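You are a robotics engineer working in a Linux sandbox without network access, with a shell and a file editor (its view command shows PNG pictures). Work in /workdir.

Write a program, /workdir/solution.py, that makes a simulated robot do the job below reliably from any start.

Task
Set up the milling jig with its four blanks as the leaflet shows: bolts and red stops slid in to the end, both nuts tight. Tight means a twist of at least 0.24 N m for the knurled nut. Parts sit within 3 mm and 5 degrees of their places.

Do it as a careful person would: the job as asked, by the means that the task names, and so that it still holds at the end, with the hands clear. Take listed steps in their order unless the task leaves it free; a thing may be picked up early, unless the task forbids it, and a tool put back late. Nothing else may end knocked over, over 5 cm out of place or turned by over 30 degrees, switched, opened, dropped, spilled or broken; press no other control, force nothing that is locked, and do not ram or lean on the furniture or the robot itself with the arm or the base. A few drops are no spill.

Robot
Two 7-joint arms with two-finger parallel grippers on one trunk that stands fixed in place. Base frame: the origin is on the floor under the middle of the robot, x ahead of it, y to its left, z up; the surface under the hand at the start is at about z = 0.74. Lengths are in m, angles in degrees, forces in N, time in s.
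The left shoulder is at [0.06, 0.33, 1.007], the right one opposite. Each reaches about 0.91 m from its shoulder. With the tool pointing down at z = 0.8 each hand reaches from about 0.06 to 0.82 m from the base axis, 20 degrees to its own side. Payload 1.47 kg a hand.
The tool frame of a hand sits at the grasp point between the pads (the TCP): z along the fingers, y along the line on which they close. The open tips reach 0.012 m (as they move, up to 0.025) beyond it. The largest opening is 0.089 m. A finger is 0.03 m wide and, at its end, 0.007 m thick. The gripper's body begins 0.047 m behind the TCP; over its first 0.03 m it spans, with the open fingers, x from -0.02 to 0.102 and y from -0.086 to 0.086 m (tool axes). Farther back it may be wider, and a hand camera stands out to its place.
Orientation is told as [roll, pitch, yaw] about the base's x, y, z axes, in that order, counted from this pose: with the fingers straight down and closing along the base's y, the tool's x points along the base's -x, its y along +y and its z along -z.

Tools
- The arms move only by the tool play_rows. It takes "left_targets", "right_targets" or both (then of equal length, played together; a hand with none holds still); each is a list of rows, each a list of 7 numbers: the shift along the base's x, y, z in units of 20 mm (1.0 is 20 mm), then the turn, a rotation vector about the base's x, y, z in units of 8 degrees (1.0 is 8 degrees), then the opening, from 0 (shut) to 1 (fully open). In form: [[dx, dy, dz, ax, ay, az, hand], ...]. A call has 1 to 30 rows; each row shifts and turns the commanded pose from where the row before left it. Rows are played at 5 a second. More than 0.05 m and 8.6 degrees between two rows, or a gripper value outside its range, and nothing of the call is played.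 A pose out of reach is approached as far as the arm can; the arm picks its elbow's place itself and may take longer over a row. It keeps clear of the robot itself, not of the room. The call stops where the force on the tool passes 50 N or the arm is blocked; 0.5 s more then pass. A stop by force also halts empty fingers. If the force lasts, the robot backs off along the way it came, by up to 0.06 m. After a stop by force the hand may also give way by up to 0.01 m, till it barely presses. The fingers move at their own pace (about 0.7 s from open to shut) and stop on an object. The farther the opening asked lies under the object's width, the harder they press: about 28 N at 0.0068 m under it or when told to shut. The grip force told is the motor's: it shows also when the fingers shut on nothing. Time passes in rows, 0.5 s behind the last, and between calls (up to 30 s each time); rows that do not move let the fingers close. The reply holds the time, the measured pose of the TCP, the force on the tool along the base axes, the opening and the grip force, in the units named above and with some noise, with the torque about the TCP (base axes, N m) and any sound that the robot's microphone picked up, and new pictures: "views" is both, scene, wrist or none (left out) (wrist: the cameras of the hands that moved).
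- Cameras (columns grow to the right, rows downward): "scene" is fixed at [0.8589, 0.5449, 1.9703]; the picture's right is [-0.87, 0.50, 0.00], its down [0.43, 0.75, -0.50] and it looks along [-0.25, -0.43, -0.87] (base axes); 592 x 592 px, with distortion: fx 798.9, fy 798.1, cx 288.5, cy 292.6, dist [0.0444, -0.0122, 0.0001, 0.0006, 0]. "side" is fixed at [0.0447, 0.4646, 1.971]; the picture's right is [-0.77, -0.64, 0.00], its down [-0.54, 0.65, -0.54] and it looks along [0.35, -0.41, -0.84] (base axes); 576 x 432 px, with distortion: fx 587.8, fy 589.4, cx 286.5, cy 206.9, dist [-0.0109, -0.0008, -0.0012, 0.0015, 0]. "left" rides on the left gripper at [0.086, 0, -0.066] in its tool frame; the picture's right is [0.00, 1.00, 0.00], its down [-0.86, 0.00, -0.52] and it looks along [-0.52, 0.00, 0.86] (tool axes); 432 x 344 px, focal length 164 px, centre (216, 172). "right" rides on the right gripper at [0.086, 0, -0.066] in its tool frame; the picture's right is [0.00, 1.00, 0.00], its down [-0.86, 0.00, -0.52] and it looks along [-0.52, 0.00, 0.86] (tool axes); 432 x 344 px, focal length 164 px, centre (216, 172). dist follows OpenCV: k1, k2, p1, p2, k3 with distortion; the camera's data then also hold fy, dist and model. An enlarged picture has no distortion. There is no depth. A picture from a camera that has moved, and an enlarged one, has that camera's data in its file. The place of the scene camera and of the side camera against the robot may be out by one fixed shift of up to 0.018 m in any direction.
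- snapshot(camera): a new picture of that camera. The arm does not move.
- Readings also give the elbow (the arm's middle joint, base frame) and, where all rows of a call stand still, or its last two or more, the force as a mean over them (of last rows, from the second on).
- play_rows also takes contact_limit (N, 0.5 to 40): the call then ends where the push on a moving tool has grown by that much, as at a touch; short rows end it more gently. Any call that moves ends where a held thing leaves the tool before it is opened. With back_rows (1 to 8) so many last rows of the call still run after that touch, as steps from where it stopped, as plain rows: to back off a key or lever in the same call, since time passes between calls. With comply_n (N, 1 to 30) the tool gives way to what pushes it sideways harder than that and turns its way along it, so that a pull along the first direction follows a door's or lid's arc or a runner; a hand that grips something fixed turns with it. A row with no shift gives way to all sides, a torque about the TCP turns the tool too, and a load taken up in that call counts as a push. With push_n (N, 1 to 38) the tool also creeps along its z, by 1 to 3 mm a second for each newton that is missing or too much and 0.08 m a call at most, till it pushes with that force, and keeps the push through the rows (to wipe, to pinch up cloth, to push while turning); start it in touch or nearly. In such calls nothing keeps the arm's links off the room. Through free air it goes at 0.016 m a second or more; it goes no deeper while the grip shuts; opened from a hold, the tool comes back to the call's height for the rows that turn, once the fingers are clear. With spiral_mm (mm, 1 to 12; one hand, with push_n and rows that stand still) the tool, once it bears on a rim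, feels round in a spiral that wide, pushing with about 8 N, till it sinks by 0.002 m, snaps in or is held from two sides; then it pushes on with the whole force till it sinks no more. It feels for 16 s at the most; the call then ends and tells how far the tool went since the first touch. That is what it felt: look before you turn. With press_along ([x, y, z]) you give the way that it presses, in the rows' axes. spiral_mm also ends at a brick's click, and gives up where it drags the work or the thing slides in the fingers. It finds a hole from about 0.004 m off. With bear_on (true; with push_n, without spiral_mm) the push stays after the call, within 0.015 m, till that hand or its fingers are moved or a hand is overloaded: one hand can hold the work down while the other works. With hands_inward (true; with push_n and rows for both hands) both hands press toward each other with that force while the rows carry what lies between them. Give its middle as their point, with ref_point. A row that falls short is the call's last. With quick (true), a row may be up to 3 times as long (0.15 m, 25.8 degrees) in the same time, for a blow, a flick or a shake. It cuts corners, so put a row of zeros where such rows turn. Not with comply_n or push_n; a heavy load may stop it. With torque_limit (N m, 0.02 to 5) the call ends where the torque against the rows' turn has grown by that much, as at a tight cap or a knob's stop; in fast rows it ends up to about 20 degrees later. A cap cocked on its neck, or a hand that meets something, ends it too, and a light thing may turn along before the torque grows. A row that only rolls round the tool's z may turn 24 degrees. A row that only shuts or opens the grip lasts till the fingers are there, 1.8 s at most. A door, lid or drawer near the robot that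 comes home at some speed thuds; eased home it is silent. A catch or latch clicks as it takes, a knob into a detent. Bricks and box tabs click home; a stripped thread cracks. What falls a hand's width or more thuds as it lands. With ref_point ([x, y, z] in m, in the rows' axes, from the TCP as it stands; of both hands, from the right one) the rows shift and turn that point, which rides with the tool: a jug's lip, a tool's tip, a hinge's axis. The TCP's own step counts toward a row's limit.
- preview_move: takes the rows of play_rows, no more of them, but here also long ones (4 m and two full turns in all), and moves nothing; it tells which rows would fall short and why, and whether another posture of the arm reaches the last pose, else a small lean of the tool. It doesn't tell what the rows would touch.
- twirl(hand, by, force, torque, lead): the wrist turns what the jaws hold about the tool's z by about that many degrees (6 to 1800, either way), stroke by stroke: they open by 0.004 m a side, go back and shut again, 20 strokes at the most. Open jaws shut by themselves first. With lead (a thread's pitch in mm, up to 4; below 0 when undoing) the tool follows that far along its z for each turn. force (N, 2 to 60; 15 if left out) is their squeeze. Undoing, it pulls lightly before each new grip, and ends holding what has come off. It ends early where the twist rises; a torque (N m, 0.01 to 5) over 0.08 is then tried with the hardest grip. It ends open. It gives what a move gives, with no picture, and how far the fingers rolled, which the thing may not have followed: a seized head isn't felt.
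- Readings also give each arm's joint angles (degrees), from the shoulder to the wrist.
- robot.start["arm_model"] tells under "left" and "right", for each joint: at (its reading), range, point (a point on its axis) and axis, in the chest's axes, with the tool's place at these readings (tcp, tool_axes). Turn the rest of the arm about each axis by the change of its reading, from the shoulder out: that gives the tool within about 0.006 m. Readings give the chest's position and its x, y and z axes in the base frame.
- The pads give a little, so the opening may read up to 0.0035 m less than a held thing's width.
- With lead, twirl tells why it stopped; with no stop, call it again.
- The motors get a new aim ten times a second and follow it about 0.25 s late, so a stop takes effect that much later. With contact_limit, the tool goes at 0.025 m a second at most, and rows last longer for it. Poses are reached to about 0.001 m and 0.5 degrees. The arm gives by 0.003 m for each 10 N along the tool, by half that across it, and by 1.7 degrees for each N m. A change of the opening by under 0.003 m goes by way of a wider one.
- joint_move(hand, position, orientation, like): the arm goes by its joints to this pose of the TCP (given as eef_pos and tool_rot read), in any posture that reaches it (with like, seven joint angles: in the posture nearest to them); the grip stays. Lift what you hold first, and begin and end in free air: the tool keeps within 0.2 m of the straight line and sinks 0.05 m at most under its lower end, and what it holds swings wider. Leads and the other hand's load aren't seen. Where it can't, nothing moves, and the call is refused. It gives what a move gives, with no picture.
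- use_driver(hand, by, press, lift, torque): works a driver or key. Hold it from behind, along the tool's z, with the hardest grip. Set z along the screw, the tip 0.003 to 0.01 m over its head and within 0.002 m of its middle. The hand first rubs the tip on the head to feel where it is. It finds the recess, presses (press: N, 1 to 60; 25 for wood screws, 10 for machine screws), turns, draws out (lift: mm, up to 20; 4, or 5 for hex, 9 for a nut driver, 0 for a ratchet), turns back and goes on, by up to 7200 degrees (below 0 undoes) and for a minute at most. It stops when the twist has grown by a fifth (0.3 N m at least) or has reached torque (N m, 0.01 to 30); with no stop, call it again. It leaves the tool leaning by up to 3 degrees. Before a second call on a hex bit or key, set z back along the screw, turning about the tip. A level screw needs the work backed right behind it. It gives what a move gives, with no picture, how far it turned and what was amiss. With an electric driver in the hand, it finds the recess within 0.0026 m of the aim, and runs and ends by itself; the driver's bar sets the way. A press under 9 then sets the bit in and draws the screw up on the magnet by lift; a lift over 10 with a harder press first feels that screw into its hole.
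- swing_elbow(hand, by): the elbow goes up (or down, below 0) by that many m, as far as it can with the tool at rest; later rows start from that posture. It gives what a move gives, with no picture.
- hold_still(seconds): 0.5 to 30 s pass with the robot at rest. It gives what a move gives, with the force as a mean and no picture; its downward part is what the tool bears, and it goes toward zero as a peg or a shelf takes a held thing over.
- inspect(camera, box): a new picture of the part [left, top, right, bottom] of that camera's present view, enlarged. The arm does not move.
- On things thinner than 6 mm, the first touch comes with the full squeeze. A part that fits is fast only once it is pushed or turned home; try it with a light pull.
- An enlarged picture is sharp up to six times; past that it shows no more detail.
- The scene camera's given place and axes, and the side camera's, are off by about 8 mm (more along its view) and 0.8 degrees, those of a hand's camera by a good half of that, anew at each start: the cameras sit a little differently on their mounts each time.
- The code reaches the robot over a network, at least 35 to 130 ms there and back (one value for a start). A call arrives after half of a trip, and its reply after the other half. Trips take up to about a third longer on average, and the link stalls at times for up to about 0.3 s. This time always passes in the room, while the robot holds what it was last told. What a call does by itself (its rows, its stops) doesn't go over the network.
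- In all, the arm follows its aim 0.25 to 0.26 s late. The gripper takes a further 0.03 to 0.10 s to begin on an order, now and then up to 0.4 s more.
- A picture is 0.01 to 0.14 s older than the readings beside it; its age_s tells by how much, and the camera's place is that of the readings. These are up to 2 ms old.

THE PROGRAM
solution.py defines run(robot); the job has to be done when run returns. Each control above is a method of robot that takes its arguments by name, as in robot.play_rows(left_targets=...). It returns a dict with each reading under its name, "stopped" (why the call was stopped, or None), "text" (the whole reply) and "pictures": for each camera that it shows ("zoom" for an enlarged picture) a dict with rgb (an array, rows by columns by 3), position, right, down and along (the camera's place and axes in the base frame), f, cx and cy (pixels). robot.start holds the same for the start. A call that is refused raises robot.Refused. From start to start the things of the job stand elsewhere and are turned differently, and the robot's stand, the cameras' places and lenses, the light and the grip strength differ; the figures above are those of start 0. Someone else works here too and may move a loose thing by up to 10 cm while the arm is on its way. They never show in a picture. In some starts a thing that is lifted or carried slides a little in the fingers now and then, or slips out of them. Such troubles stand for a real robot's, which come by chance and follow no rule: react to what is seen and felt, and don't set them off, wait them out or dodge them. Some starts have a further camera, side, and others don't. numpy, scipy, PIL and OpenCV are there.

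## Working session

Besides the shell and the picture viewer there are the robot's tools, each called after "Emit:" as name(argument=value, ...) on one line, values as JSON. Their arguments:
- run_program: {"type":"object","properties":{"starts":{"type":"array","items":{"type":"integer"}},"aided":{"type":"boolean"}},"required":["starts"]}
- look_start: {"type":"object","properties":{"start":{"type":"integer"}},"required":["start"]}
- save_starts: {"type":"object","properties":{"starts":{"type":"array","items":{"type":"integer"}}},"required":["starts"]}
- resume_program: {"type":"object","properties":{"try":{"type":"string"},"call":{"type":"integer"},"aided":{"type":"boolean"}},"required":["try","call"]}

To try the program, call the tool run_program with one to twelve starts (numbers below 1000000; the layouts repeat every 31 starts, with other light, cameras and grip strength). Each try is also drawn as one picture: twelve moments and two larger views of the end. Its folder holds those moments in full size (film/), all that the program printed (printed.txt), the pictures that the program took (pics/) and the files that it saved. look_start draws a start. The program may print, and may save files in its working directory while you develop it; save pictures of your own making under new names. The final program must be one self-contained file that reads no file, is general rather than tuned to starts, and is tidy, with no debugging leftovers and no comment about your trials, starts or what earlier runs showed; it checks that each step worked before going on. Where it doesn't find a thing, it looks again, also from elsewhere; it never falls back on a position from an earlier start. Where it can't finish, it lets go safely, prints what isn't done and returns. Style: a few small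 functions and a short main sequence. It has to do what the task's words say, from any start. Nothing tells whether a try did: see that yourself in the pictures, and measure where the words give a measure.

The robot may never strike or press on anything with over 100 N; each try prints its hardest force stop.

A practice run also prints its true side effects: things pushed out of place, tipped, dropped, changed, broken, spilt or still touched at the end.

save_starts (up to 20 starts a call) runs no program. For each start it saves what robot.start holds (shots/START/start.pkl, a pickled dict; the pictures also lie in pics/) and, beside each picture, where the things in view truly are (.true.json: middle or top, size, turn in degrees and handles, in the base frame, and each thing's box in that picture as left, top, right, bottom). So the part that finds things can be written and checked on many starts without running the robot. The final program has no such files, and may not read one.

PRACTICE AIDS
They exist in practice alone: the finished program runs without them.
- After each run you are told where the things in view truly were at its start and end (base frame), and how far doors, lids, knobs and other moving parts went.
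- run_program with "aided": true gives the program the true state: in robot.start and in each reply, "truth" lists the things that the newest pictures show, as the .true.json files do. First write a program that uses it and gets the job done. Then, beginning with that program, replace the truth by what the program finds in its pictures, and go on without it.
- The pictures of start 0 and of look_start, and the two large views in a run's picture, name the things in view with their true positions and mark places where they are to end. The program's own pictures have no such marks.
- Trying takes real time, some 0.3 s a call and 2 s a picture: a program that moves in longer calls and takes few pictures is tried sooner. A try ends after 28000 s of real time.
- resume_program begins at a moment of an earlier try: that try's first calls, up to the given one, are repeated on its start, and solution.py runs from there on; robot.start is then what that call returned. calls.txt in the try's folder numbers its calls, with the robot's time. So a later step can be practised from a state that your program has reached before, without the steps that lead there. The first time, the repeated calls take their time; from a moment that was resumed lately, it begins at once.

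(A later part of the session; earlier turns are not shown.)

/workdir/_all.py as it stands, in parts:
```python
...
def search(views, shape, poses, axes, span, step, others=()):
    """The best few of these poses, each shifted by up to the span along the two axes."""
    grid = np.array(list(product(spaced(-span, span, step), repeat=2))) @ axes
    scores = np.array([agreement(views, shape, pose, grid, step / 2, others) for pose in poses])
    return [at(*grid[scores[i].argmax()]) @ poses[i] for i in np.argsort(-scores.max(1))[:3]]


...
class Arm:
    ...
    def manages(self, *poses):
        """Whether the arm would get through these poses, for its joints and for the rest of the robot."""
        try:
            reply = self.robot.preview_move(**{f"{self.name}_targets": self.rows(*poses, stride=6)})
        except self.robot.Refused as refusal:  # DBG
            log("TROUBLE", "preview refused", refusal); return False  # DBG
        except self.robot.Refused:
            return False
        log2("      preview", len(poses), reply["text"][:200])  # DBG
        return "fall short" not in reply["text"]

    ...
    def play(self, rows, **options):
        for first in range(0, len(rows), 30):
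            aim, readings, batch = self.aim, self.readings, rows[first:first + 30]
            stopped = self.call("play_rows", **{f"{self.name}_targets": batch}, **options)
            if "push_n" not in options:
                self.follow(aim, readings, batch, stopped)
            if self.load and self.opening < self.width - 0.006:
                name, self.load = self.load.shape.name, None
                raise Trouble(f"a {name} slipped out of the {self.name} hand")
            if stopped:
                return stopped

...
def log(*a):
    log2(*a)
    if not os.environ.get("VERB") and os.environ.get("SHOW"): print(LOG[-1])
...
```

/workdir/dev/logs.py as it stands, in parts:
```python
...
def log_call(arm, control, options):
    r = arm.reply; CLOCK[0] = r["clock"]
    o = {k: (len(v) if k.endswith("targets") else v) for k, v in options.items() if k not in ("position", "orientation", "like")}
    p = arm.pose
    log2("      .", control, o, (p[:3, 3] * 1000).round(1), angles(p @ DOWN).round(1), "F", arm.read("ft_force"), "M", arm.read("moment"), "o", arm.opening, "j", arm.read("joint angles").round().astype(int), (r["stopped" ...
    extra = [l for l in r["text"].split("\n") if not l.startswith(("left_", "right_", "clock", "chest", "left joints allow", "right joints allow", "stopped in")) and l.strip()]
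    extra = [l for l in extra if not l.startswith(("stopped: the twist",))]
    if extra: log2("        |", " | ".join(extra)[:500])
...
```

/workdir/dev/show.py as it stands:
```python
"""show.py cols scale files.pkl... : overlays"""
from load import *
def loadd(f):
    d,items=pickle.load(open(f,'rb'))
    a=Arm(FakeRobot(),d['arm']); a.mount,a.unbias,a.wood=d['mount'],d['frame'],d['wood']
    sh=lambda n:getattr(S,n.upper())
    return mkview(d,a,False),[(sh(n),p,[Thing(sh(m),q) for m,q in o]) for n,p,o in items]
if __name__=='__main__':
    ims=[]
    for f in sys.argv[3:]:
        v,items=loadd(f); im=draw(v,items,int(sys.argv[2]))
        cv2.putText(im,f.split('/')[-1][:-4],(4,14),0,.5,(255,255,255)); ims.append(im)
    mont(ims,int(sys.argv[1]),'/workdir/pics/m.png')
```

View /workdir/pics/m.png

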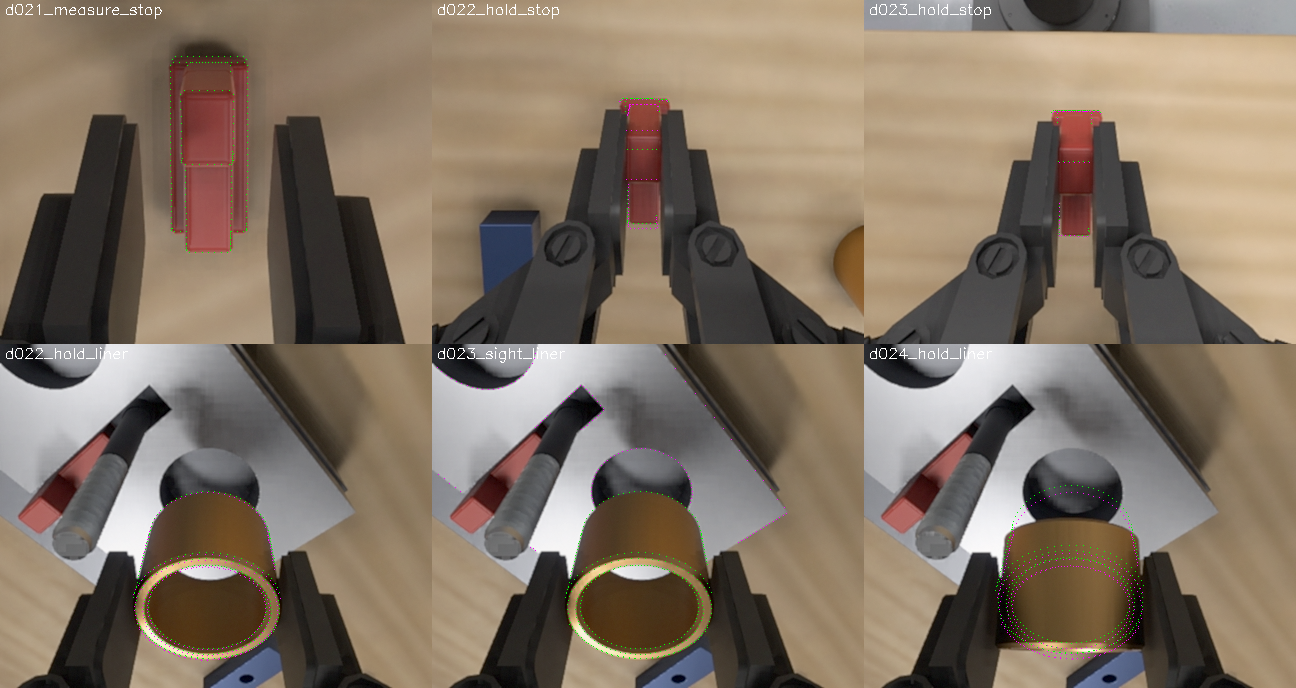

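```bash
cd /workdir && n=$(grep -n "washer doesn't sit" runs/031_start173/log.txt | head -1 | cut -d: -f1); m=$(head -$n runs/031_start173/log.txt | grep -n "PLAN" | tail -1 | cut -d: -f1); sed -n "$m,$((n+25))p" runs/031_start173/log.txt | grep -v "scatter\|preview" | sed 's/play_rows//; s/_targets//; s/ j \[.*\]//' | cut -c1-210; grep -n "passe\|50 N" runs/031_start173/log.txt | cut -c1-400
```

```text
  679  610   25 PLAN washer right room  7.0 from [ 0.79  -0.121] yaw -160 lean 24 w 25 shift 10 psi 184 -> [ 0.64 -0.14] yaw -160 psi 182 
  682  611   25       .  {'right': 10} [ 790.4 -122.5  913.1] [-160.    23.9    0.1] F [-0.2  0.2  0.2] M [-0.03  0.    0.03] o 0.0342 
  682  612   25    gone []
  684  613   25       .  {'right': 5} [ 790.4 -121.7  911.7] [-160.    24.     0.1] F [0.3 0.  0.2] M [ 0.    0.02 -0.01] o 0.0342 
  685  614   25       .  {'right': 5} [ 789.1 -122.1  794.3] [-160.    24.     0.1] F [0.9 0.8 1. ] M [0.02 0.04 0.  ] o 0.0342 
  685  615   25    measure washer [ 0.4833 -0.5189  0.    ] 0 0.7456
  685  615   25       pic d076_measure_washer
  687  615   25       .  {'right': 2} [ 790.5 -122.4  782.3] [-160.    24.     0.1] F [0.3 0.  0. ] M [-0.02  0.    0.  ] o 0.0342 
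  690  617   25       .  {'right': 13, 'contact_limit': 3} [ 789.8 -121.6  768.6] [-160.   24.    0.] F [ 0.4 -0.4  0.2] M [0.01 0.05 0.03] o 0.0342 stopped in row 12 (right hand): TOUCH
  691  618   25       .  {'right': 1} [ 789.9 -122.   769.2] [-160.    24.     0.1] F [-0.2 -0.1  1.1] M [-0.05  0.02  0.  ] o 0.0245 
  693  620   25       .  {'right': 10} [ 639.6 -142.3  924.5] [-160.   24.    0.] F [0.  0.2 0.7] M [-0.01 -0.03  0.  ] o 0.0245 
  693  620   25       fit 0 [-0.1591 -0.0403  0.    ] [ 0. -0. -0.] 0.6513
  693  620   25       fit 0.05 [ 0.3004 -0.0543 -0.4579] [ 0. -0. -0.] 0.595
  693  620   25       fit 0.12 [ 0.5459 -0.0514 -0.59  ] [-0.0004 -0.7281  0.2644] 0.5178
  693  620   25       fit 0.12 [ 0.5464 -0.0514 -0.5904] [-0.0004 -0.7289  0.2647] 0.5178
  693  620   25       fit 0.12 [ 0.5458 -0.0514 -0.59  ] [-0.0004 -0.728   0.2644] 0.5178
  693  620   25    hold washer [-0.1591 -0.0403  0.    ] [ 0. -0. -0.] [0.6513 0.595 0.5178]
  693  620   25       pic d077_hold_washer
  693  620   25    jig [0.6589 0.6208 0.5695] 0.02372 0.7915
  693  620   25    bolt end [2.4152 0.4816 0.    ] 0.4821
  693  620   25       pic d078_sight_washer
  694  621   25       .  {'right': 2} [ 643.2 -139.9  892.9] [-160.   24.    0.] F [ 0.4  0.  -0.4] M [ 0.02  0.   -0.01] o 0.0245 
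  697  624   25       .  {'right': 17, 'contact_limit': 12} [ 643.4 -138.3  884.1] [-160.    24.3    0.1] F [-0.1 -1.1 -0.6] M [ 0.01 -0.02  0.02] o 0.0231 stopped in row 11 (right hand): TOUCH
  697  624   25    lowered to [ 0.4972  0.3881 18.2659]
  701  628   25       .  {'right': 17, 'contact_limit': 12} [ 644.5 -138.5  874.6] [-159.9   24.1    0.1] F [-0.6  0.   0.4] M [-0.01  0.01 -0.01] o 0.0231 stopped in row 17 (right hand): TOUCH
  701  628   25    lowered to [1.5972 0.1881 8.7659]
  702  630   25       .  {'right': 2} [ 641.2 -138.3  892.9] [-159.9   24.1    0.1] F [ 0.7 -0.1  0.3] M [0.02 0.02 0.01] o 0.0231 
  705  633   25       .  {'right': 17, 'contact_limit': 12} [ 642.  -138.4  889.5] [-159.9   24.2    0.1] F [1.1 0.1 0.2] M [-0.02 -0.04 -0.01] o 0.0231 stopped in row 10 (right hand): TOUCH
  705  633   25    lowered to [-0.9028  0.2881 23.6659]
  723  654   25       .  {'right': 2, 'push_n': 12, 'spiral_mm': 3, 'press_along': [0, 0, -1]} [ 643.4 -141.1  874.7] [-160.1   24.5    0. ] F [-0.5  1.6  8.8] M [ 0.04  0.02 -0.02] o 0.0231 
  723  654   25         | the right tool went since the first touch: [0.0003, -0.0025, 0.0]
  723  654   25    SPIRAL to [ 0.4972 -2.4119  8.8659]
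  726  657   25       .  {'right': 10, 'contact_limit': 12} [ 643.2 -141.1  865.1] [-160.1   24.3    0. ] F [ 0.3 -1.1  1.6] M [-0.02  0.03 -0.02] o 0.0231 stopped in row 10 (right hand): the force on the tool 
  726  657   25         | stops so far: 1, the hardest at 50 N
  726  657   25    lowered to [ 0.2972 -2.4119 -0.7341]
  727  658   25       .  {'right': 1} [ 643.3 -140.9  864.9] [-160.1   24.3    0. ] F [-0.5  0.6 -0.6] M [ 0.02  0.02 -0.04] o 0.0343 
  727  658   25         | stops so far: 1, the hardest at 50 N
  728  659   25       .  {'right': 3} [ 641.7 -141.8  911.4] [-160.1   24.3    0. ] F [ 0.   0.  -0.1] M [ 0.02 -0.01  0.01] o 0.0343 
  728  659   25         | stops so far: 1, the hardest at 50 N
  728  662   25    measure washer [ 2.7861 -0.9796  0.    ] 1.961e-19 0.2277
  728  662   25       pic d079_measure_washer
  730  664   25       .  {'right': 10} [ 641.3 -139.6  912.6] [-102.     0.4    0.1] F [0.1 0.1 0.7] M [-0.02 -0.01  0.04] o 0.0343 
  730  664   25         | stops so far: 1, the hardest at 50 N
  730  664   25    measure washer [ 5.378  -6.1597  0.    ] 1.961e-19 0.172
  730  664   25       pic d080_measure_washer
  735  666   25       .  {'right': 17} [ 641.  -139.5  912.8] [138.2  -0.1  -0.2] F [-0.3  1.   0.2] M [ 0.01  0.02 -0.01] o 0.0343 
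  735  666   25         | stops so far: 1, the hardest at 50 N
  735  667   25    measure washer [ 2.2962 -2.3634  0.    ] 1.961e-19 0.1998
  735  667   25       pic d081_measure_washer
  735  667   25 TROUBLE a washer doesn't sit right
  736  668   25       .  {'right': 2} [ 642.5 -139.5  945.6] [138.3   0.   -0.2] F [ 0.3  0.  -0.5] M [-0.03  0.01  0.  ] o 0.0343 
  736  668   25         | stops so far: 1, the hardest at 50 N
  736  668   25    gone [[washer [ 0.6402 -0.1396]]]
  736  668   25    seen washer [0.8892 0.1022] 90 -57.46 0.07685
  736  668   25 missing []
  741  671   25       .  {'right': 19} [ 362.2 -560.3 1020.4] [-90.1   0.1   0. ] F [-0.2  0.2 -0.2] M [ 0.01  0.01 -0.03] o 0.0343 
  741  671   25         | stops so far: 1, the hardest at 50 N
  741  671   25 PLAN washer right room  7.0 from [ 0.64 -0.14] yaw  -90 lean  0 w 25 shift 0 psi 252 -> [ 0.43 -0.13] yaw  -90 psi 242 ASIDE
  744  673   25       .  {'right': 14} [ 640.6 -140.3  910.1] [-90.1  -0.    0. ] F [-1.1  0.5 -0.5] M [-0.01  0.01  0.01] o 0.0343 
  744  673   25         | stops so far: 1, the hardest at 50 N
  744  674   26    gone []
  746  674   26       .  {'right': 2} [ 640.6 -140.7  888.4] [-90.1  -0.    0. ] F [ 0.2  0.3 -0.4] M [-0.04  0.    0.03] o 0.0343 
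  746  674   26         | stops so far: 1, the hardest at 50 N
  746  675   26    measure washer [6.2957 0.7809 0.    ] 1.961e-19 0.1693
  746  675   26       pic d082_measure_washer
  746  675   26 TROUBLE a washer is no longer where it was
  747  676   26       .  {'right': 3} [ 640.9 -142.8  944.5] [-90.1   0.1   0. ] F [ 0.1 -0.4  0. ] M [0.01 0.01 0.  ] o 0.0343 
  747  676   26         | stops so far: 1, the hardest at 50 N
1013:  726  657   25       . play_rows {'right_targets': 10, 'contact_limit': 12} [ 643.2 -141.1  865.1] [-160.1   24.3    0. ] F [ 0.3 -1.1  1.6] M [-0.02  0.03 -0.02] o 0.0231 j [ 20  21  -2 117   5  18  -6] stopped in row 10 (right hand): the force on the tool passed its limit at 50 N (the readings are from after the stop); the commanded pose is now the measured one
1014:  726  657   25         | stops so far: 1, the hardest at 50 N
1018:  727  658   25         | stops so far: 1, the hardest at 50 N
1021:  728  659   25         | stops so far: 1, the hardest at 50 N
1026:  730  664   25         | stops so far: 1, the hardest at 50 N
1031:  735  666   25         | stops so far: 1, the hardest at 50 N
1037:  736  668   25         | stops so far: 1, the hardest at 50 N
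1043:  741  671   25         | stops so far: 1, the hardest at 50 N
1049:  744  673   25         | stops so far: 1, the hardest at 50 N
1053:  746  674   26         | stops so far: 1, the hardest at 50 N
1059:  747  676   26         | stops so far: 1, the hardest at 50 N
1063:  752  678   26         | stops so far: 1, the hardest at 50 N
1067:  754  680   26         | stops so far: 1, the hardest at 50 N
1071:  756  682   26         | stops so far: 1, the hardest at 50 N
1075:  758  684   27         | stops so far: 1, the hardest at 50 N
1079:  761  686   27         | stops so far: 1, the hardest at 50 N
1088:  764  688   27         | stops so far: 1, the hardest at 50 N
1096:  767  690   28         | stops so far: 1, the hardest at 50 N
1101:  769  692   28         | stops so far: 1, the hardest at 50 N
1104:  770  693   28         | stops so far: 1, the hardest at 50 N
1106:  772  694   28         | stops so far: 1, the hardest at 50 N
1112:  778  697   28         | stops so far: 1, the hardest at 50 N
1115:  781  698   28         | stops so far: 1, the hardest at 50 N
1122:  783  700   29         | stops so far: 1, the hardest at 50 N
1126:  787  703   29         | stops so far: 1, the hardest at 50 N
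1129:  792  705   29         | stops so far: 1, the hardest at 50 N
1139:  798  709   30         | stops so far: 1, the hardest at 50 N
1142:  801  711   30         | stops so far: 1, the hardest at 50 N
1150:  805  713   30         | stops so far: 1, the hardest at 50 N
1153:  810  716   30         | stops so far: 1, the hardest at 50 N
1169:  813  719   31         | stops so far: 1, the hardest at 50 N
1172:  819  722   31         | stops so far: 1, the hardest at 50 N
1178:  821  725   31         | stops so far: 1, the hardest at 50 N
1181:  826  727   31         | stops so far: 1, the hardest at 50 N
1187:  828  729   32         | stops so far: 1, the hardest at 50 N
1190:  834  732   32         | stops so far: 1, the hardest at 50 N
1196:  838  735   32         | stops so far: 1, the hardest at 50 N
1209:  841  737   33         | stops so far: 1, the hardest at 50 N
1212:  846  740   33         | stops so far: 1, the hardest at 50 N
1218:  849  742   33         | stops so far: 1, the hardest at 50 N
1221:  852  744   33         | stops so far: 1, the hardest at 50 N
1235:  854  747   34         | stops so far: 1, the hardest at 50 N
1239:  858  749   34         | stops so far: 1, the hardest at 50 N
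1242:  863  752   34         | stops so far: 1, the hardest at 50 N
1254:  866  755   35         | stops so far: 1, the hardest at 50 N
1257:  871  758   35         | stops so far: 1, the hardest at 50 N
1263:  874  761   35         | stops so far: 1, the hardest at 50 N
1266:  877  763   35         | stops so far: 1, the hardest at 50 N
1286:  880  766   36         | stops so far: 1, the hardest at 50 N
1305:  883  768   37         | stops so far: 1, the hardest at 50 N
1308:  888  771   37         | stops so far: 1, the hardest at 50 N
1314:  889  773   37         | stops so far: 1, the hardest at 50 N
1317:  894  776   37         | stops so far: 1, the hardest at 50 N
1323:  897  778   38         | stops so far: 1, the hardest at 50 N
1333:  899  780   38         | stops so far: 1, the hardest at 50 N
1336:  904  783   38         | stops so far: 1, the hardest at 50 N
1342:  909  786   39         | stops so far: 1, the hardest at 50 N
1362:  912  789   39         | stops so far: 1, the hardest at 50 N
1365:  917  792   39         | stops so far: 1, the hardest at 50 N
1371:  924  796   40         | stops so far: 1, the hardest at 50 N
1374:  927  798   40         | stops so far: 1, the hardest at 50 N
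1377:  929  799   40         | stops so far: 1, the hardest at 50 N
1380:  932  800   40         | stops so far: 1, the hardest at 50 N
1382:  935  802   40         | stops so far: 1, the hardest at 50 N
1385:  938  804   40         | stops so far: 1, the hardest at 50 N
1389:  941  807   41         | stops so far: 1, the hardest at 50 N
1392:  944  809   41         | stops so far: 1, the hardest at 50 N
1395:  947  812   41         | stops so far: 1, the hardest at 50 N
1399:  950  815   42         | stops so far: 1, the hardest at 50 N
1402:  953  817   42         | stops so far: 1, the hardest at 50 N
1405:  956  819   42         | stops so far: 1, the hardest at 50 N
1409:  959  822   43         | stops so far: 1, the hardest at 50 N
1412:  962  824   43         | stops so far: 1, the hardest at 50 N
1415:  965  826   43         | stops so far: 1, the hardest at 50 N
1419:  968  830   44         | stops so far: 1, the hardest at 50 N
1422:  971  832   44         | stops so far: 1, the hardest at 50 N
1425:  974  834   44         | stops so far: 1, the hardest at 50 N
1429:  977  838   46         | stops so far: 1, the hardest at 50 N
1432:  980  840   46         | stops so far: 1, the hardest at 50 N
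1435:  984  843   46         | stops so far: 1, the hardest at 50 N
1439:  987  847   47         | stops so far: 1, the hardest at 50 N
1442:  990  850   47         | stops so far: 1, the hardest at 50 N
1445:  993  852   47         | stops so far: 1, the hardest at 50 N
1449:  996  856   48         | stops so far: 1, the hardest at 50 N
1452: 1000  859   48         | stops so far: 1, the hardest at 50 N
1455: 1003  861   48         | stops so far: 1, the hardest at 50 N
1459: 1006  864   50         | stops so far: 1, the hardest at 50 N
1462: 1009  866   50         | stops so far: 1, the hardest at 50 N
1471: 1012  868   50         | stops so far: 1, the hardest at 50 N
1474: 1015  870   50         | stops so far: 1, the hardest at 50 N
1477: 1020  873   50         | stops so far: 1, the hardest at 50 N
1481: 1024  877   51         | stops so far: 1, the hardest at 50 N
1484: 1027  879   51         | stops so far: 1, the hardest at 50 N
1493: 1030  881   51         | stops so far: 1, the hardest at 50 N
1496: 1033  883   51         | stops so far: 1, the hardest at 50 N
1499: 1038  886   51         | stops so far: 1, the hardest at 50 N
1503: 1042  890   53         | stops so far: 1, the hardest at 50 N
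1506: 1045  892   53         | stops so far: 1, the hardest at 50 N
1509: 1048  894   53         | stops so far: 1, the hardest at 50 N
1513: 1051  898   54         | stops so far: 1, the hardest at 50 N
1516: 1054  900   54         | stops so far: 1, the hardest at 50 N
1519: 1057  902   54         | stops so far: 1, the hardest at 50 N
1525: 1060  905   55         | stops so far: 1, the hardest at 50 N
1529: 1062  907   55         | stops so far: 1, the hardest at 50 N
1533: 1064  909   56         | stops so far: 1, the hardest at 50 N
1538: 1066  911   56         | stops so far: 1, the hardest at 50 N
1541: 1071  914   56         | stops so far: 1, the hardest at 50 N
1547: 1076  917   57         | stops so far: 1, the hardest at 50 N
1551: 1078  919   57         | stops so far: 1, the hardest at 50 N
1557: 1082  922   58         | stops so far: 1, the hardest at 50 N
1561: 1085  924   58         | stops so far: 1, the hardest at 50 N
1564: 1090  926   58         | stops so far: 1, the hardest at 50 N
1569: 1094  930   58         | stops so far: 1, the hardest at 50 N
1572: 1097  931   58         | stops so far: 1, the hardest at 50 N
1576: 1099  933   59         | stops so far: 1, the hardest at 50 N
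1583: 1103  936   59         | stops so far: 1, the hardest at 50 N
1586: 1107  938   59         | stops so far: 1, the hardest at 50 N
1590: 1110  940   59         | stops so far: 1, the hardest at 50 N
1597: 1114  943   60         | stops so far: 1, the hardest at 50 N
1600: 1116  944   60         | stops so far: 1, the hardest at 50 N
1612: 1119  946   60         | stops so far: 1, the hardest at 50 N
1615: 1123  948   60         | stops so far: 1, the hardest at 50 N
1622: 1127  951   61         | stops so far: 1, the hardest at 50 N
< truncated lines 192-266 >
...| stops so far: 1, the hardest at 50 N
1986: 1378 1128   88         | stops so far: 1, the hardest at 50 N
1989: 1382 1129   88         | stops so far: 1, the hardest at 50 N
1994: 1386 1132   89         | stops so far: 1, the hardest at 50 N
1997: 1391 1134   89         | stops so far: 1, the hardest at 50 N
2003: 1396 1137   89         | stops so far: 1, the hardest at 50 N
2006: 1400 1139   89         | stops so far: 1, the hardest at 50 N
2013: 1404 1142   90         | stops so far: 1, the hardest at 50 N
2016: 1409 1144   90         | stops so far: 1, the hardest at 50 N
2021: 1412 1146   90         | stops so far: 1, the hardest at 50 N
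2029: 1414 1148   90         | stops so far: 1, the hardest at 50 N
2038: 1419 1151   91         | stops so far: 1, the hardest at 50 N
2041: 1422 1152   91         | stops so far: 1, the hardest at 50 N
2050: 1426 1155   91         | stops so far: 1, the hardest at 50 N
2053: 1431 1157   91         | stops so far: 1, the hardest at 50 N
2065: 1437 1161   92         | stops so far: 1, the hardest at 50 N
2068: 1440 1162   92         | stops so far: 1, the hardest at 50 N
2072: 1444 1164   92         | stops so far: 1, the hardest at 50 N
2075: 1449 1167   92         | stops so far: 1, the hardest at 50 N
2086: 1452 1169   93         | stops so far: 1, the hardest at 50 N
2089: 1457 1171   93         | stops so far: 1, the hardest at 50 N
2095: 1460 1173   93         | stops so far: 1, the hardest at 50 N
2098: 1463 1175   93         | stops so far: 1, the hardest at 50 N
2109: 1466 1177   94         | stops so far: 1, the hardest at 50 N
2112: 1472 1180   94         | stops so far: 1, the hardest at 50 N
2127: 1475 1182   94         | stops so far: 1, the hardest at 50 N
2130: 1480 1185   94         | stops so far: 1, the hardest at 50 N
2136: 1482 1187   95         | stops so far: 1, the hardest at 50 N
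2139: 1488 1190   95         | stops so far: 1, the hardest at 50 N
2145: 1494 1194   95         | stops so far: 1, the hardest at 50 N
2148: 1497 1195   95         | stops so far: 1, the hardest at 50 N
2168: 1500 1198   96         | stops so far: 1, the hardest at 50 N
2171: 1506 1201   96         | stops so far: 1, the hardest at 50 N
2183: 1508 1204   97         | stops so far: 1, the hardest at 50 N
2186: 1514 1207   97         | stops so far: 1, the hardest at 50 N
2192: 1517 1210   97         | stops so far: 1, the hardest at 50 N
2195: 1519 1213   97         | stops so far: 1, the hardest at 50 N
2204: 1522 1215   98         | stops so far: 1, the hardest at 50 N
2207: 1527 1219   98         | stops so far: 1, the hardest at 50 N
2213: 1532 1223   98         | stops so far: 1, the hardest at 50 N
2232: 1535 1227   99         | stops so far: 1, the hardest at 50 N
2235: 1540 1231   99         | stops so far: 1, the hardest at 50 N
2241: 1542 1233   99         | stops so far: 1, the hardest at 50 N
2244: 1544 1234   99         | stops so far: 1, the hardest at 50 N
2246: 1548 1237   99         | stops so far: 1, the hardest at 50 N
2266: 1551 1240  100         | stops so far: 1, the hardest at 50 N
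2269: 1556 1244  100         | stops so far: 1, the hardest at 50 N
2275: 1563 1248  101         | stops so far: 1, the hardest at 50 N
2278: 1566 1250  101         | stops so far: 1, the hardest at 50 N
2281: 1570 1252  101         | stops so far: 1, the hardest at 50 N
2284: 1573 1255  101         | stops so far: 1, the hardest at 50 N
2288: 1575 1257  102         | stops so far: 1, the hardest at 50 N
2291: 1578 1260  102         | stops so far: 1, the hardest at 50 N
2294: 1581 1262  102         | stops so far: 1, the hardest at 50 N
2298: 1584 1265  103         | stops so far: 1, the hardest at 50 N
2301: 1587 1267  103         | stops so far: 1, the hardest at 50 N
2304: 1590 1269  103         | stops so far: 1, the hardest at 50 N
2308: 1593 1273  104         | stops so far: 1, the hardest at 50 N
2311: 1596 1275  104         | stops so far: 1, the hardest at 50 N
2314: 1600 1277  104         | stops so far: 1, the hardest at 50 N
2318: 1603 1280  105         | stops so far: 1, the hardest at 50 N
2321: 1606 1282  105         | stops so far: 1, the hardest at 50 N
2330: 1608 1284  106         | stops so far: 1, the hardest at 50 N
2333: 1611 1286  106         | stops so far: 1, the hardest at 50 N
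2336: 1616 1289  106         | stops so far: 1, the hardest at 50 N
2340: 1620 1292  107         | stops so far: 1, the hardest at 50 N
2343: 1623 1294  107         | stops so far: 1, the hardest at 50 N
2346: 1626 1296  107         | stops so far: 1, the hardest at 50 N
2350: 1629 1299  108         | stops so far: 1, the hardest at 50 N
2353: 1632 1301  108         | stops so far: 1, the hardest at 50 N
2356: 1635 1303  108         | stops so far: 1, the hardest at 50 N
2360: 1638 1307  109         | stops so far: 1, the hardest at 50 N
2363: 1641 1309  109         | stops so far: 1, the hardest at 50 N
2366: 1644 1310  109         | stops so far: 1, the hardest at 50 N
2370: 1648 1314  110         | stops so far: 1, the hardest at 50 N
2373: 1651 1316  110         | stops so far: 1, the hardest at 50 N
2376: 1654 1317  110         | stops so far: 1, the hardest at 50 N
2380: 1658 1321  112         | stops so far: 1, the hardest at 50 N
2383: 1661 1323  112         | stops so far: 1, the hardest at 50 N
2386: 1664 1325  112         | stops so far: 1, the hardest at 50 N
2390: 1667 1328  113         | stops so far: 1, the hardest at 50 N
2393: 1670 1330  113         | stops so far: 1, the hardest at 50 N
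2396: 1673 1332  113         | stops so far: 1, the hardest at 50 N
2400: 1676 1336  114         | stops so far: 1, the hardest at 50 N
2403: 1680 1337  114         | stops so far: 1, the hardest at 50 N
2406: 1683 1339  114         | stops so far: 1, the hardest at 50 N
2410: 1686 1343  115         | stops so far: 1, the hardest at 50 N
2413: 1689 1345  115         | stops so far: 1, the hardest at 50 N
2424: 1690 1346  115         | stops so far: 1, the hardest at 50 N
2428: 1692 1348  115         | stops so far: 1, the hardest at 50 N
2432: 1694 1350  116         | stops so far: 1, the hardest at 50 N
2439: 1697 1352  116         | stops so far: 1, the hardest at 50 N
2443: 1700 1354  116         | stops so far: 1, the hardest at 50 N
2447: 1703 1357  117         | stops so far: 1, the hardest at 50 N
2453: 1706 1360  117         | stops so far: 1, the hardest at 50 N
2463: 1709 1362  117         | stops so far: 1, the hardest at 50 N
2474: 1711 1364  118         | stops so far: 1, the hardest at 50 N
2477: 1713 1365  118         | stops so far: 1, the hardest at 50 N
2479: 1716 1367  118         | stops so far: 1, the hardest at 50 N
2483: 1719 1369  118         | stops so far: 1, the hardest at 50 N
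2487: 1723 1371  118         | stops so far: 1, the hardest at 50 N
2498: 1725 1374  119         | stops so far: 1, the hardest at 50 N
2501: 1730 1376  119         | stops so far: 1, the hardest at 50 N
2507: 1737 1380  119         | stops so far: 1, the hardest at 50 N
2510: 1741 1382  119         | stops so far: 1, the hardest at 50 N
2514: 1746 1385  120         | stops so far: 1, the hardest at 50 N
2517: 1748 1386  120         | stops so far: 1, the hardest at 50 N
2529: 1752 1388  120         | stops so far: 1, the hardest at 50 N
2532: 1756 1390  120         | stops so far: 1, the hardest at 50 N
2540: 1760 1393  121         | stops so far: 1, the hardest at 50 N
2543: 1763 1394  121         | stops so far: 1, the hardest at 50 N
2558: 1765 1396  121         | stops so far: 1, the hardest at 50 N
2561: 1770 1398  121         | stops so far: 1, the hardest at 50 N
2567: 1772 1400  122         | stops so far: 1, the hardest at 50 N
2570: 1774 1401  122         | stops so far: 1, the hardest at 50 N
2572: 1775 1402  122         | stops so far: 1, the hardest at 50 N
2575: 1780 1404  122         | stops so far: 1, the hardest at 50 N
2581: 1783 1407  122         | stops so far: 1, the hardest at 50 N
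2584: 1788 1409  122         | stops so far: 1, the hardest at 50 N
2588: 1790 1410  123         | stops so far: 1, the hardest at 50 N
2596: 1793 1413  123         | stops so far: 1, the hardest at 50 N
2599: 1798 1415  123         | stops so far: 1, the hardest at 50 N
2605: 1804 1419  124         | stops so far: 1, the hardest at 50 N
2619: 1807 1422  125         | stops so far: 1, the hardest at 50 N
2624: 1810 1424  125         | stops so far: 1, the hardest at 50 N
2642: 1812 1426  126         | stops so far: 1, the hardest at 50 N
2645: 1818 1429  126         | stops so far: 1, the hardest at 50 N
2651: 1820 1431  126         | stops so far: 1, the hardest at 50 N
2654: 1825 1434  126         | stops so far: 1, the hardest at 50 N
2660: 1828 1436  127         | stops so far: 1, the hardest at 50 N
2663: 1830 1437  127         | stops so far: 1, the hardest at 50 N
2665: 1832 1438  127         | stops so far: 1, the hardest at 50 N
2683: 1835 1441  128         | stops so far: 1, the hardest at 50 N
2686: 1840 1443  128         | stops so far: 1, the hardest at 50 N
2692: 1844 1447  128         | stops so far: 1, the hardest at 50 N
2703: 1850 1450  129         | stops so far: 1, the hardest at 50 N
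2706: 1853 1452  129         | stops so far: 1, the hardest at 50 N
2709: 1855 1453  129         | stops so far: 1, the hardest at 50 N
2712: 1857 1454  129         | stops so far: 1, the hardest at 50 N
2714: 1860 1455  129         | stops so far: 1, the hardest at 50 N
2717: 1863 1457  129         | stops so far: 1, the hardest at 50 N
2721: 1866 1459  130         | stops so far: 1, the hardest at 50 N
2724: 1869 1461  130         | stops so far: 1, the hardest at 50 N
2733: 1871 1462  130         | stops so far: 1, the hardest at 50 N
2736: 1874 1464  130         | stops so far: 1, the hardest at 50 N
2739: 1880 1466  130         | stops so far: 1, the hardest at 50 N
2743: 1883 1469  131         | stops so far: 1, the hardest at 50 N
2746: 1886 1471  131         | stops so far: 1, the hardest at 50 N
2749: 1889 1473  131         | stops so far: 1, the hardest at 50 N
2753: 1892 1476  132         | stops so far: 1, the hardest at 50 N
2756: 1895 1477  132         | stops so far: 1, the hardest at 50 N
2765: 1898 1479  132         | stops so far: 1, the hardest at 50 N
2768: 1901 1481  132         | stops so far: 1, the hardest at 50 N
2771: 1904 1482  132         | stops so far: 1, the hardest at 50 N
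2775: 1907 1485  134         | stops so far: 1, the hardest at 50 N
2778: 1910 1487  134         | stops so far: 1, the hardest at 50 N
2781: 1914 1489  134         | stops so far: 1, the hardest at 50 N
2785: 1917 1491  135         | stops so far: 1, the hardest at 50 N
2788: 1920 1493  135         | stops so far: 1, the hardest at 50 N
2791: 1923 1495  135         | stops so far: 1, the hardest at 50 N
2795: 1926 1497  136         | stops so far: 1, the hardest at 50 N
2798: 1929 1499  136         | stops so far: 1, the hardest at 50 N
2801: 1932 1501  136         | stops so far: 1, the hardest at 50 N
2805: 1936 1504  137         | stops so far: 1, the hardest at 50 N
2808: 1939 1506  137         | stops so far: 1, the hardest at 50 N
2811: 1942 1507  137         | stops so far: 1, the hardest at 50 N
2815: 1945 1510  138         | stops so far: 1, the hardest at 50 N
2818: 1948 1512  138         | stops so far: 1, the hardest at 50 N
2821: 1951 1514  138         | stops so far: 1, the hardest at 50 N
2825: 1954 1516  139         | stops so far: 1, the hardest at 50 N
2828: 1957 1518  139         | stops so far: 1, the hardest at 50 N
2831: 1960 1520  139         | stops so far: 1, the hardest at 50 N
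2835: 1963 1523  140         | stops so far: 1, the hardest at 50 N
2838: 1966 1525  140         | stops so far: 1, the hardest at 50 N
2841: 1970 1527  140         | stops so far: 1, the hardest at 50 N
2845: 1973 1530  142         | stops so far: 1, the hardest at 50 N
2848: 1976 1532  142         | stops so far: 1, the hardest at 50 N
2851: 1980 1534  142         | stops so far: 1, the hardest at 50 N
2857: 1982 1536  143         | stops so far: 1, the hardest at 50 N
2864: 1983 1537  143         | stops so far: 1, the hardest at 50 N
2867: 1985 1538  143         | stops so far: 1, the hardest at 50 N
2869: 1989 1540  143         | stops so far: 1, the hardest at 50 N
2878: 1992 1542  143         | stops so far: 1, the hardest at 50 N
2889: 1995 1544  144         | stops so far: 1, the hardest at 50 N
2893: 1997 1545  144         | stops so far: 1, the hardest at 50 N
2899: 2000 1547  144         | stops so far: 1, the hardest at 50 N
2907: 2004 1550  145         | stops so far: 1, the hardest at 50 N
2922: 2007 1552  146         | stops so far: 1, the hardest at 50 N
2925: 2012 1555  146         | stops so far: 1, the hardest at 50 N
2931: 2014 1556  146         | stops so far: 1, the hardest at 50 N
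2934: 2019 1559  146         | stops so far: 1, the hardest at 50 N
2940: 2024 1561  146         | stops so far: 1, the hardest at 50 N
2944: 2028 1564  147         | stops so far: 1, the hardest at 50 N
2960: 2031 1566  147         | stops so far: 1, the hardest at 50 N
2963: 2036 1568  147         | stops so far: 1, the hardest at 50 N
2969: 2038 1570  148         | stops so far: 1, the hardest at 50 N
2972: 2043 1573  148         | stops so far: 1, the hardest at 50 N
2978: 2047 1575  148         | stops so far: 1, the hardest at 50 N
2982: 2050 1577  149         | stops so far: 1, the hardest at 50 N
2988: 2052 1579  149         | stops so far: 1, the hardest at 50 N
2992: 2056 1581  149         | stops so far: 1, the hardest at 50 N
3003: 2058 1583  150         | stops so far: 1, the hardest at 50 N
3006: 2064 1586  150         | stops so far: 1, the hardest at 50 N
3012: 2067 1588  150         | stops so far: 1, the hardest at 50 N
3015: 2070 1590  150         | stops so far: 1, the hardest at 50 N
3023: 2072 1592  151         | stops so far: 1, the hardest at 50 N
3030: 2075 1594  151         | stops so far: 1, the hardest at 50 N
3035: 2078 1596  151         | stops so far: 1, the hardest at 50 N
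3054: 2080 1598  152         | stops so far: 1, the hardest at 50 N
3067: 2083 1600  153         | stops so far: 1, the hardest at 50 N
3071: 2086 1602  153         | stops so far: 1, the hardest at 50 N
3091: 2088 1604  154         | stops so far: 1, the hardest at 50 N
3110: 2091 1607  155         | stops so far: 1, the hardest at 50 N
3113: 2096 1610  155         | stops so far: 1, the hardest at 50 N
3119: 2102 1613  155         | stops so far: 1, the hardest at 50 N
3129: 2104 1614  155         | stops so far: 1, the hardest at 50 N
3132: 2109 1617  155         | stops so far: 1, the hardest at 50 N
3140: 2110 1619  156         | stops so far: 1, the hardest at 50 N
3143: 2111 1619  156         | stops so far: 1, the hardest at 50 N
3157: 2113 1621  156         | stops so far: 1, the hardest at 50 N
3160: 2118 1623  156         | stops so far: 1, the hardest at 50 N
```

```bash
cd /workdir
sed -i 's/extra = \[l for l in extra if not l.startswith(("stopped: the twist",))\]/extra = [l for l in extra if not l.startswith(("stopped: the twist", "stops so far"))]/' dev/logs.py
cd dev; python show.py 2 2 ../runs/031_start173/d078*.pkl ../runs/031_start173/d079*.pkl
```

```text
(no output)
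```

View /workdir/pics/m.png

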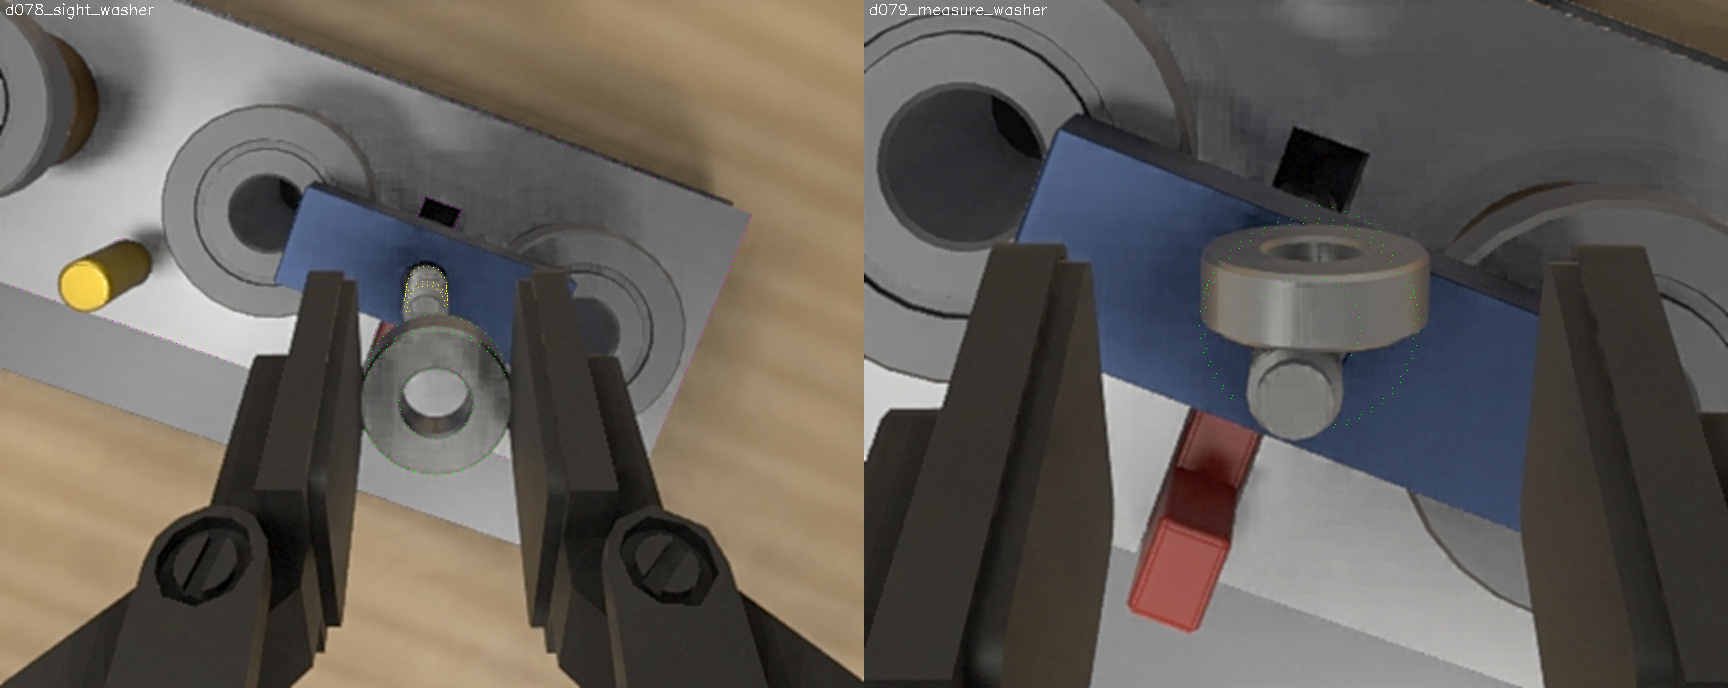

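```bash
cd /workdir && cat > dev/ins.py <<'E'
import sys,re,glob,collections,numpy as np
RIM=dict(pin=20,liner=20,blank=34,clamp=38,washer=24,nut=8)
runs=sys.argv[1].split(','); verbose=len(sys.argv)>2
st=collections.defaultdict(lambda:[0,0]); ends=collections.defaultdict(list)
for r in runs:
  for f in sorted(glob.glob(f'runs/{r}_*/log.txt')):
    seq=None;o=None
    def flush():
        if seq and seq['z']:
            ok=seq['z'][0][0]<2; st[seq['n']][0]+=ok; st[seq['n']][1]+=1
            if seq['e'] is not None: ends[seq['n']].append([*seq['e'],ok])
            if not ok and verbose and (sys.argv[2]=='all' or seq['n'] in sys.argv[2]): print(f[5:8],f[14:-8].rjust(3),seq['n'][:5].ljust(5),'L%2s'%lean,' '.join('%s%.1f%s'%(s,RIM[seq['n']]-z,'' if abs(d)<.0004 else '(o%.1f)'%(d*1000)) if z>=2 else s+'OK' for z,d,s in seq['z']),'' if seq['e'] is None else 'e%.1f,%.1f'%tuple(seq['e'][:2]))
    sp=''
    for l in open(f):
        m=re.search(r' o (0\.\d+) ',l)
        if m:o=float(m[1])
        m=re.search(r'PLAN.* lean +(\d+)',l)
        if m: lean=m[1]
        m=re.search(r'   hold (\w+)',l)
        if m:
            flush(); seq=dict(n=m[1],z=[],o=o,e=None) if m[1] in RIM else None
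        m=re.search(r'bolt end \[(.*)\] (.*)',l)
        if m and seq: seq['e']=[float(x) for x in m[1].split()[:2]]+[float(m[2])]
        if 'SPIRAL' in l: sp='S'
        m=re.search(r'lowered to \[(.*)\]',l)
        if m and seq: seq['z'].append((float(m[1].split()[2]),o-seq['o'],sp)); sp=''
    flush()
print({k:'%d/%d'%tuple(v) for k,v in st.items()})
for k,v in ends.items():
    v=np.array(v); print(k,'end mean',v[:,:3].mean(0).round(2),'sd',v[:,:3].std(0).round(2),'x pct',np.percentile(v[:,0],[0,5,50,95,100]).round(1),'y',np.percentile(v[:,1],[0,5,50,95,100]).round(1))
E
python dev/ins.py 028,029,030,031 all | sort -k3,3 -s | awk '{printf "%s%s", $0, (NR%2?"  ||  ":"\n")}' | cut -c1-260; echo; python dev/ins.py 031
```

```text
{'pin': '27/45', 'liner': '159/177', 'blank': '170/179', 'clamp': '69/89', 'washer': '85/91', 'nut': '85/86'}  ||  028 125 blank L 0 0.7 0.8 2.2 S4.9 
028 129 blank L 0 2.5 OK   ||  028  19 blank L 0 3.2 OK 
028  20 blank L 0 3.2(o-0.7) OK   ||  029 135 blank L 0 3.6 OK 
030 133 blank L 0 1.9 OK   ||  030 140 blank L 0 26.5 26.5 26.4 S26.5 
030 142 blank L 0 2.2 3.6 1.3(o-0.5) S3.5(o-0.5)   ||  030  51 blank L12 2.1 OK 
028 124 clamp L 0 0.5 0.3 OK e0.1,0.9  ||  028 127 clamp L 0 1.3 1.2 OK e0.7,-0.1
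028 130 clamp L 0 0.2 0.2 OK e0.2,0.4  ||  029 132 clamp L 0 2.2 2.3 OK e0.3,0.1
029 133 clamp L12 -0.1 -0.0 OK e-0.2,0.2  ||  029 133 clamp L 0 1.3 1.4 OK e0.1,-0.2
029 135 clamp L 0 0.3 OK e0.2,0.6  ||  029  47 clamp L 0 -0.4 -0.0 OK e0.2,0.5
029  48 clamp L36 1.9 OK e0.3,-0.3  ||  029  48 clamp L 0 0.9 1.3 OK e1.1,-0.4
030 101 clamp L12 3.1 3.2 3.4 S3.7 e-0.1,0.4  ||  030 101 clamp L 0 2.7 2.7 OK e0.1,-0.5
030 133 clamp L 0 0.9 0.9 OK e0.5,-0.4  ||  030 137 clamp L 0 2.1 OK e-0.1,0.4
030 138 clamp L 0 -0.2 -0.1 OK e0.3,0.4  ||  030 138 clamp L 0 1.2 1.3 OK e0.5,-0.5
030 141 clamp L 0 1.0 2.3 2.4 SOK e1.1,-0.3  ||  030 144 clamp L 0 -0.5 -0.3 OK e0.3,-0.3
031 160 clamp L 0 0.1 0.1 OK e0.9,-0.6  ||  031 163 clamp L 0 -0.2 -0.2 OK e0.7,0.1
028 125 liner L 0 0.9 OK   ||  028 125 liner L 0 15.0 15.3 15.9 SOK 
028 126 liner L 0 1.8 OK   ||  028 126 liner L 0 1.7 2.5 OK 
028 127 liner L 0 2.7 OK   ||  028  16 liner L 0 2.2 OK 
028  17 liner L 0 17.2 OK   ||  028  19 liner L 0 1.6 OK 
029 133 liner L36 0.7 0.8 OK   ||  029  49 liner L 0 1.5 8.5 OK 
029  51 liner L 0 2.6(o-0.5) 2.5(o-0.5) 1.4(o-0.5) SOK   ||  030 139 liner L 0 2.1 OK 
030 139 liner L 0 2.0 2.1 1.9 SOK   ||  030 142 liner L 0 2.9 OK 
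030 144 liner L 0 1.2 1.6 2.8 SOK   ||  031 159 liner L 0 1.5 3.3 OK 
031 161 liner L 0 2.0 4.4 6.1 S13.4   ||  031 162 liner L12 13.0 13.2 OK 
clamp end mean [ 0.03 -0.31  0.46] sd [0.95 0.93 0.15] x pct [-3.  -3.   0.2  1.   1.4] y [-3.  -3.  -0.2  0.6  0.9]  ||  washer end mean [ 0.39 -0.05  0.43] sd [0.92 0.78 0.1 ] x pct [-3.  -0.5  0.3  2.1  2.8] y [-3.  -1.2 -0.   1.   1.8]
nut end mean [0.61 0.08 0.47] sd [0.65 0.49 0.06] x pct [-1.3 -0.1  0.4  1.7  2.3] y [-0.9 -0.5  0.1  0.9  2.2]  ||  030 101 nut   L 0 2.1 2.6 OK e0.8,-0.2
028 126 pin   L 0 2.2 10.2 13.6 SOK   ||  028 129 pin   L 0 0.5 0.4 OK 
028 130 pin   L 0 0.2 2.0 0.3 SOK   ||  028  17 pin   L 0 1.3 2.4 2.5 SOK 
028  18 pin   L 0 1.1 OK   ||  029 135 pin   L 0 0.1 OK 
029 136 pin   L 0 0.2 0.3 OK   ||  029  47 pin   L 0 2.6 OK 
029  49 pin   L 0 2.1 OK   ||  029  51 pin   L 0 1.6 OK 
030 137 pin   L 0 1.8 1.8 3.2 SOK   ||  030 138 pin   L 0 2.5 OK 
030  20 pin   L 0 -0.2 -0.2 OK   ||  031 155 pin   L 0 1.7 OK 
031 157 pin   L 0 0.5 OK   ||  031 161 pin   L 0 0.7 0.7 2.1 SOK 
031 163 pin   L 0 -0.1 0.9 OK   ||  031 172 pin   L 0 1.6 OK 
029 136 washe L 0 1.8 12.0 15.2 SOK e-0.1,0.8  ||  030 139 washe L 0 4.7(o-0.6) 8.5(o-0.6) 8.7(o-0.6) S9.3(o-0.6) e0.2,1.5
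030 142 washe L 0 4.4(o-1.0) 11.7(o-1.0) 5.6(o-1.0) S11.6(o-1.0) e1.1,0.1  ||  030 142 washe L24 4.0(o-1.3) 5.6(o-1.3) 12.6(o-1.3) SOK e1.1,0.2
030 142 washe L24 2.3(o-1.8) 6.2(o-1.8) 4.4(o-1.8) S7.3(o-1.8) e2.8,1.2  ||  031 173 washe L 0 5.7(o-1.4) 15.2(o-1.4) 0.3(o-1.4) SOK e2.4,0.5

{'pin': '5/10', 'liner': '34/37', 'blank': '36/36', 'clamp': '16/18', 'washer': '17/18', 'nut': '16/16'}
clamp end mean [-0.09 -0.78  0.41] sd [1.33 1.09 0.19] x pct [-3.  -3.   0.4  0.9  1. ] y [-3.  -3.  -0.6  0.4  0.6]
washer end mean [ 0.59 -0.03  0.47] sd [0.54 0.62 0.06] x pct [-0.2  0.   0.5  1.2  2.4] y [-0.7 -0.7 -0.2  0.9  1.8]
nut end mean [0.78 0.09 0.49] sd [0.52 0.65 0.06] x pct [0.  0.1 0.7 1.7 1.9] y [-0.5 -0.5 -0.   1.2  2.2]
```

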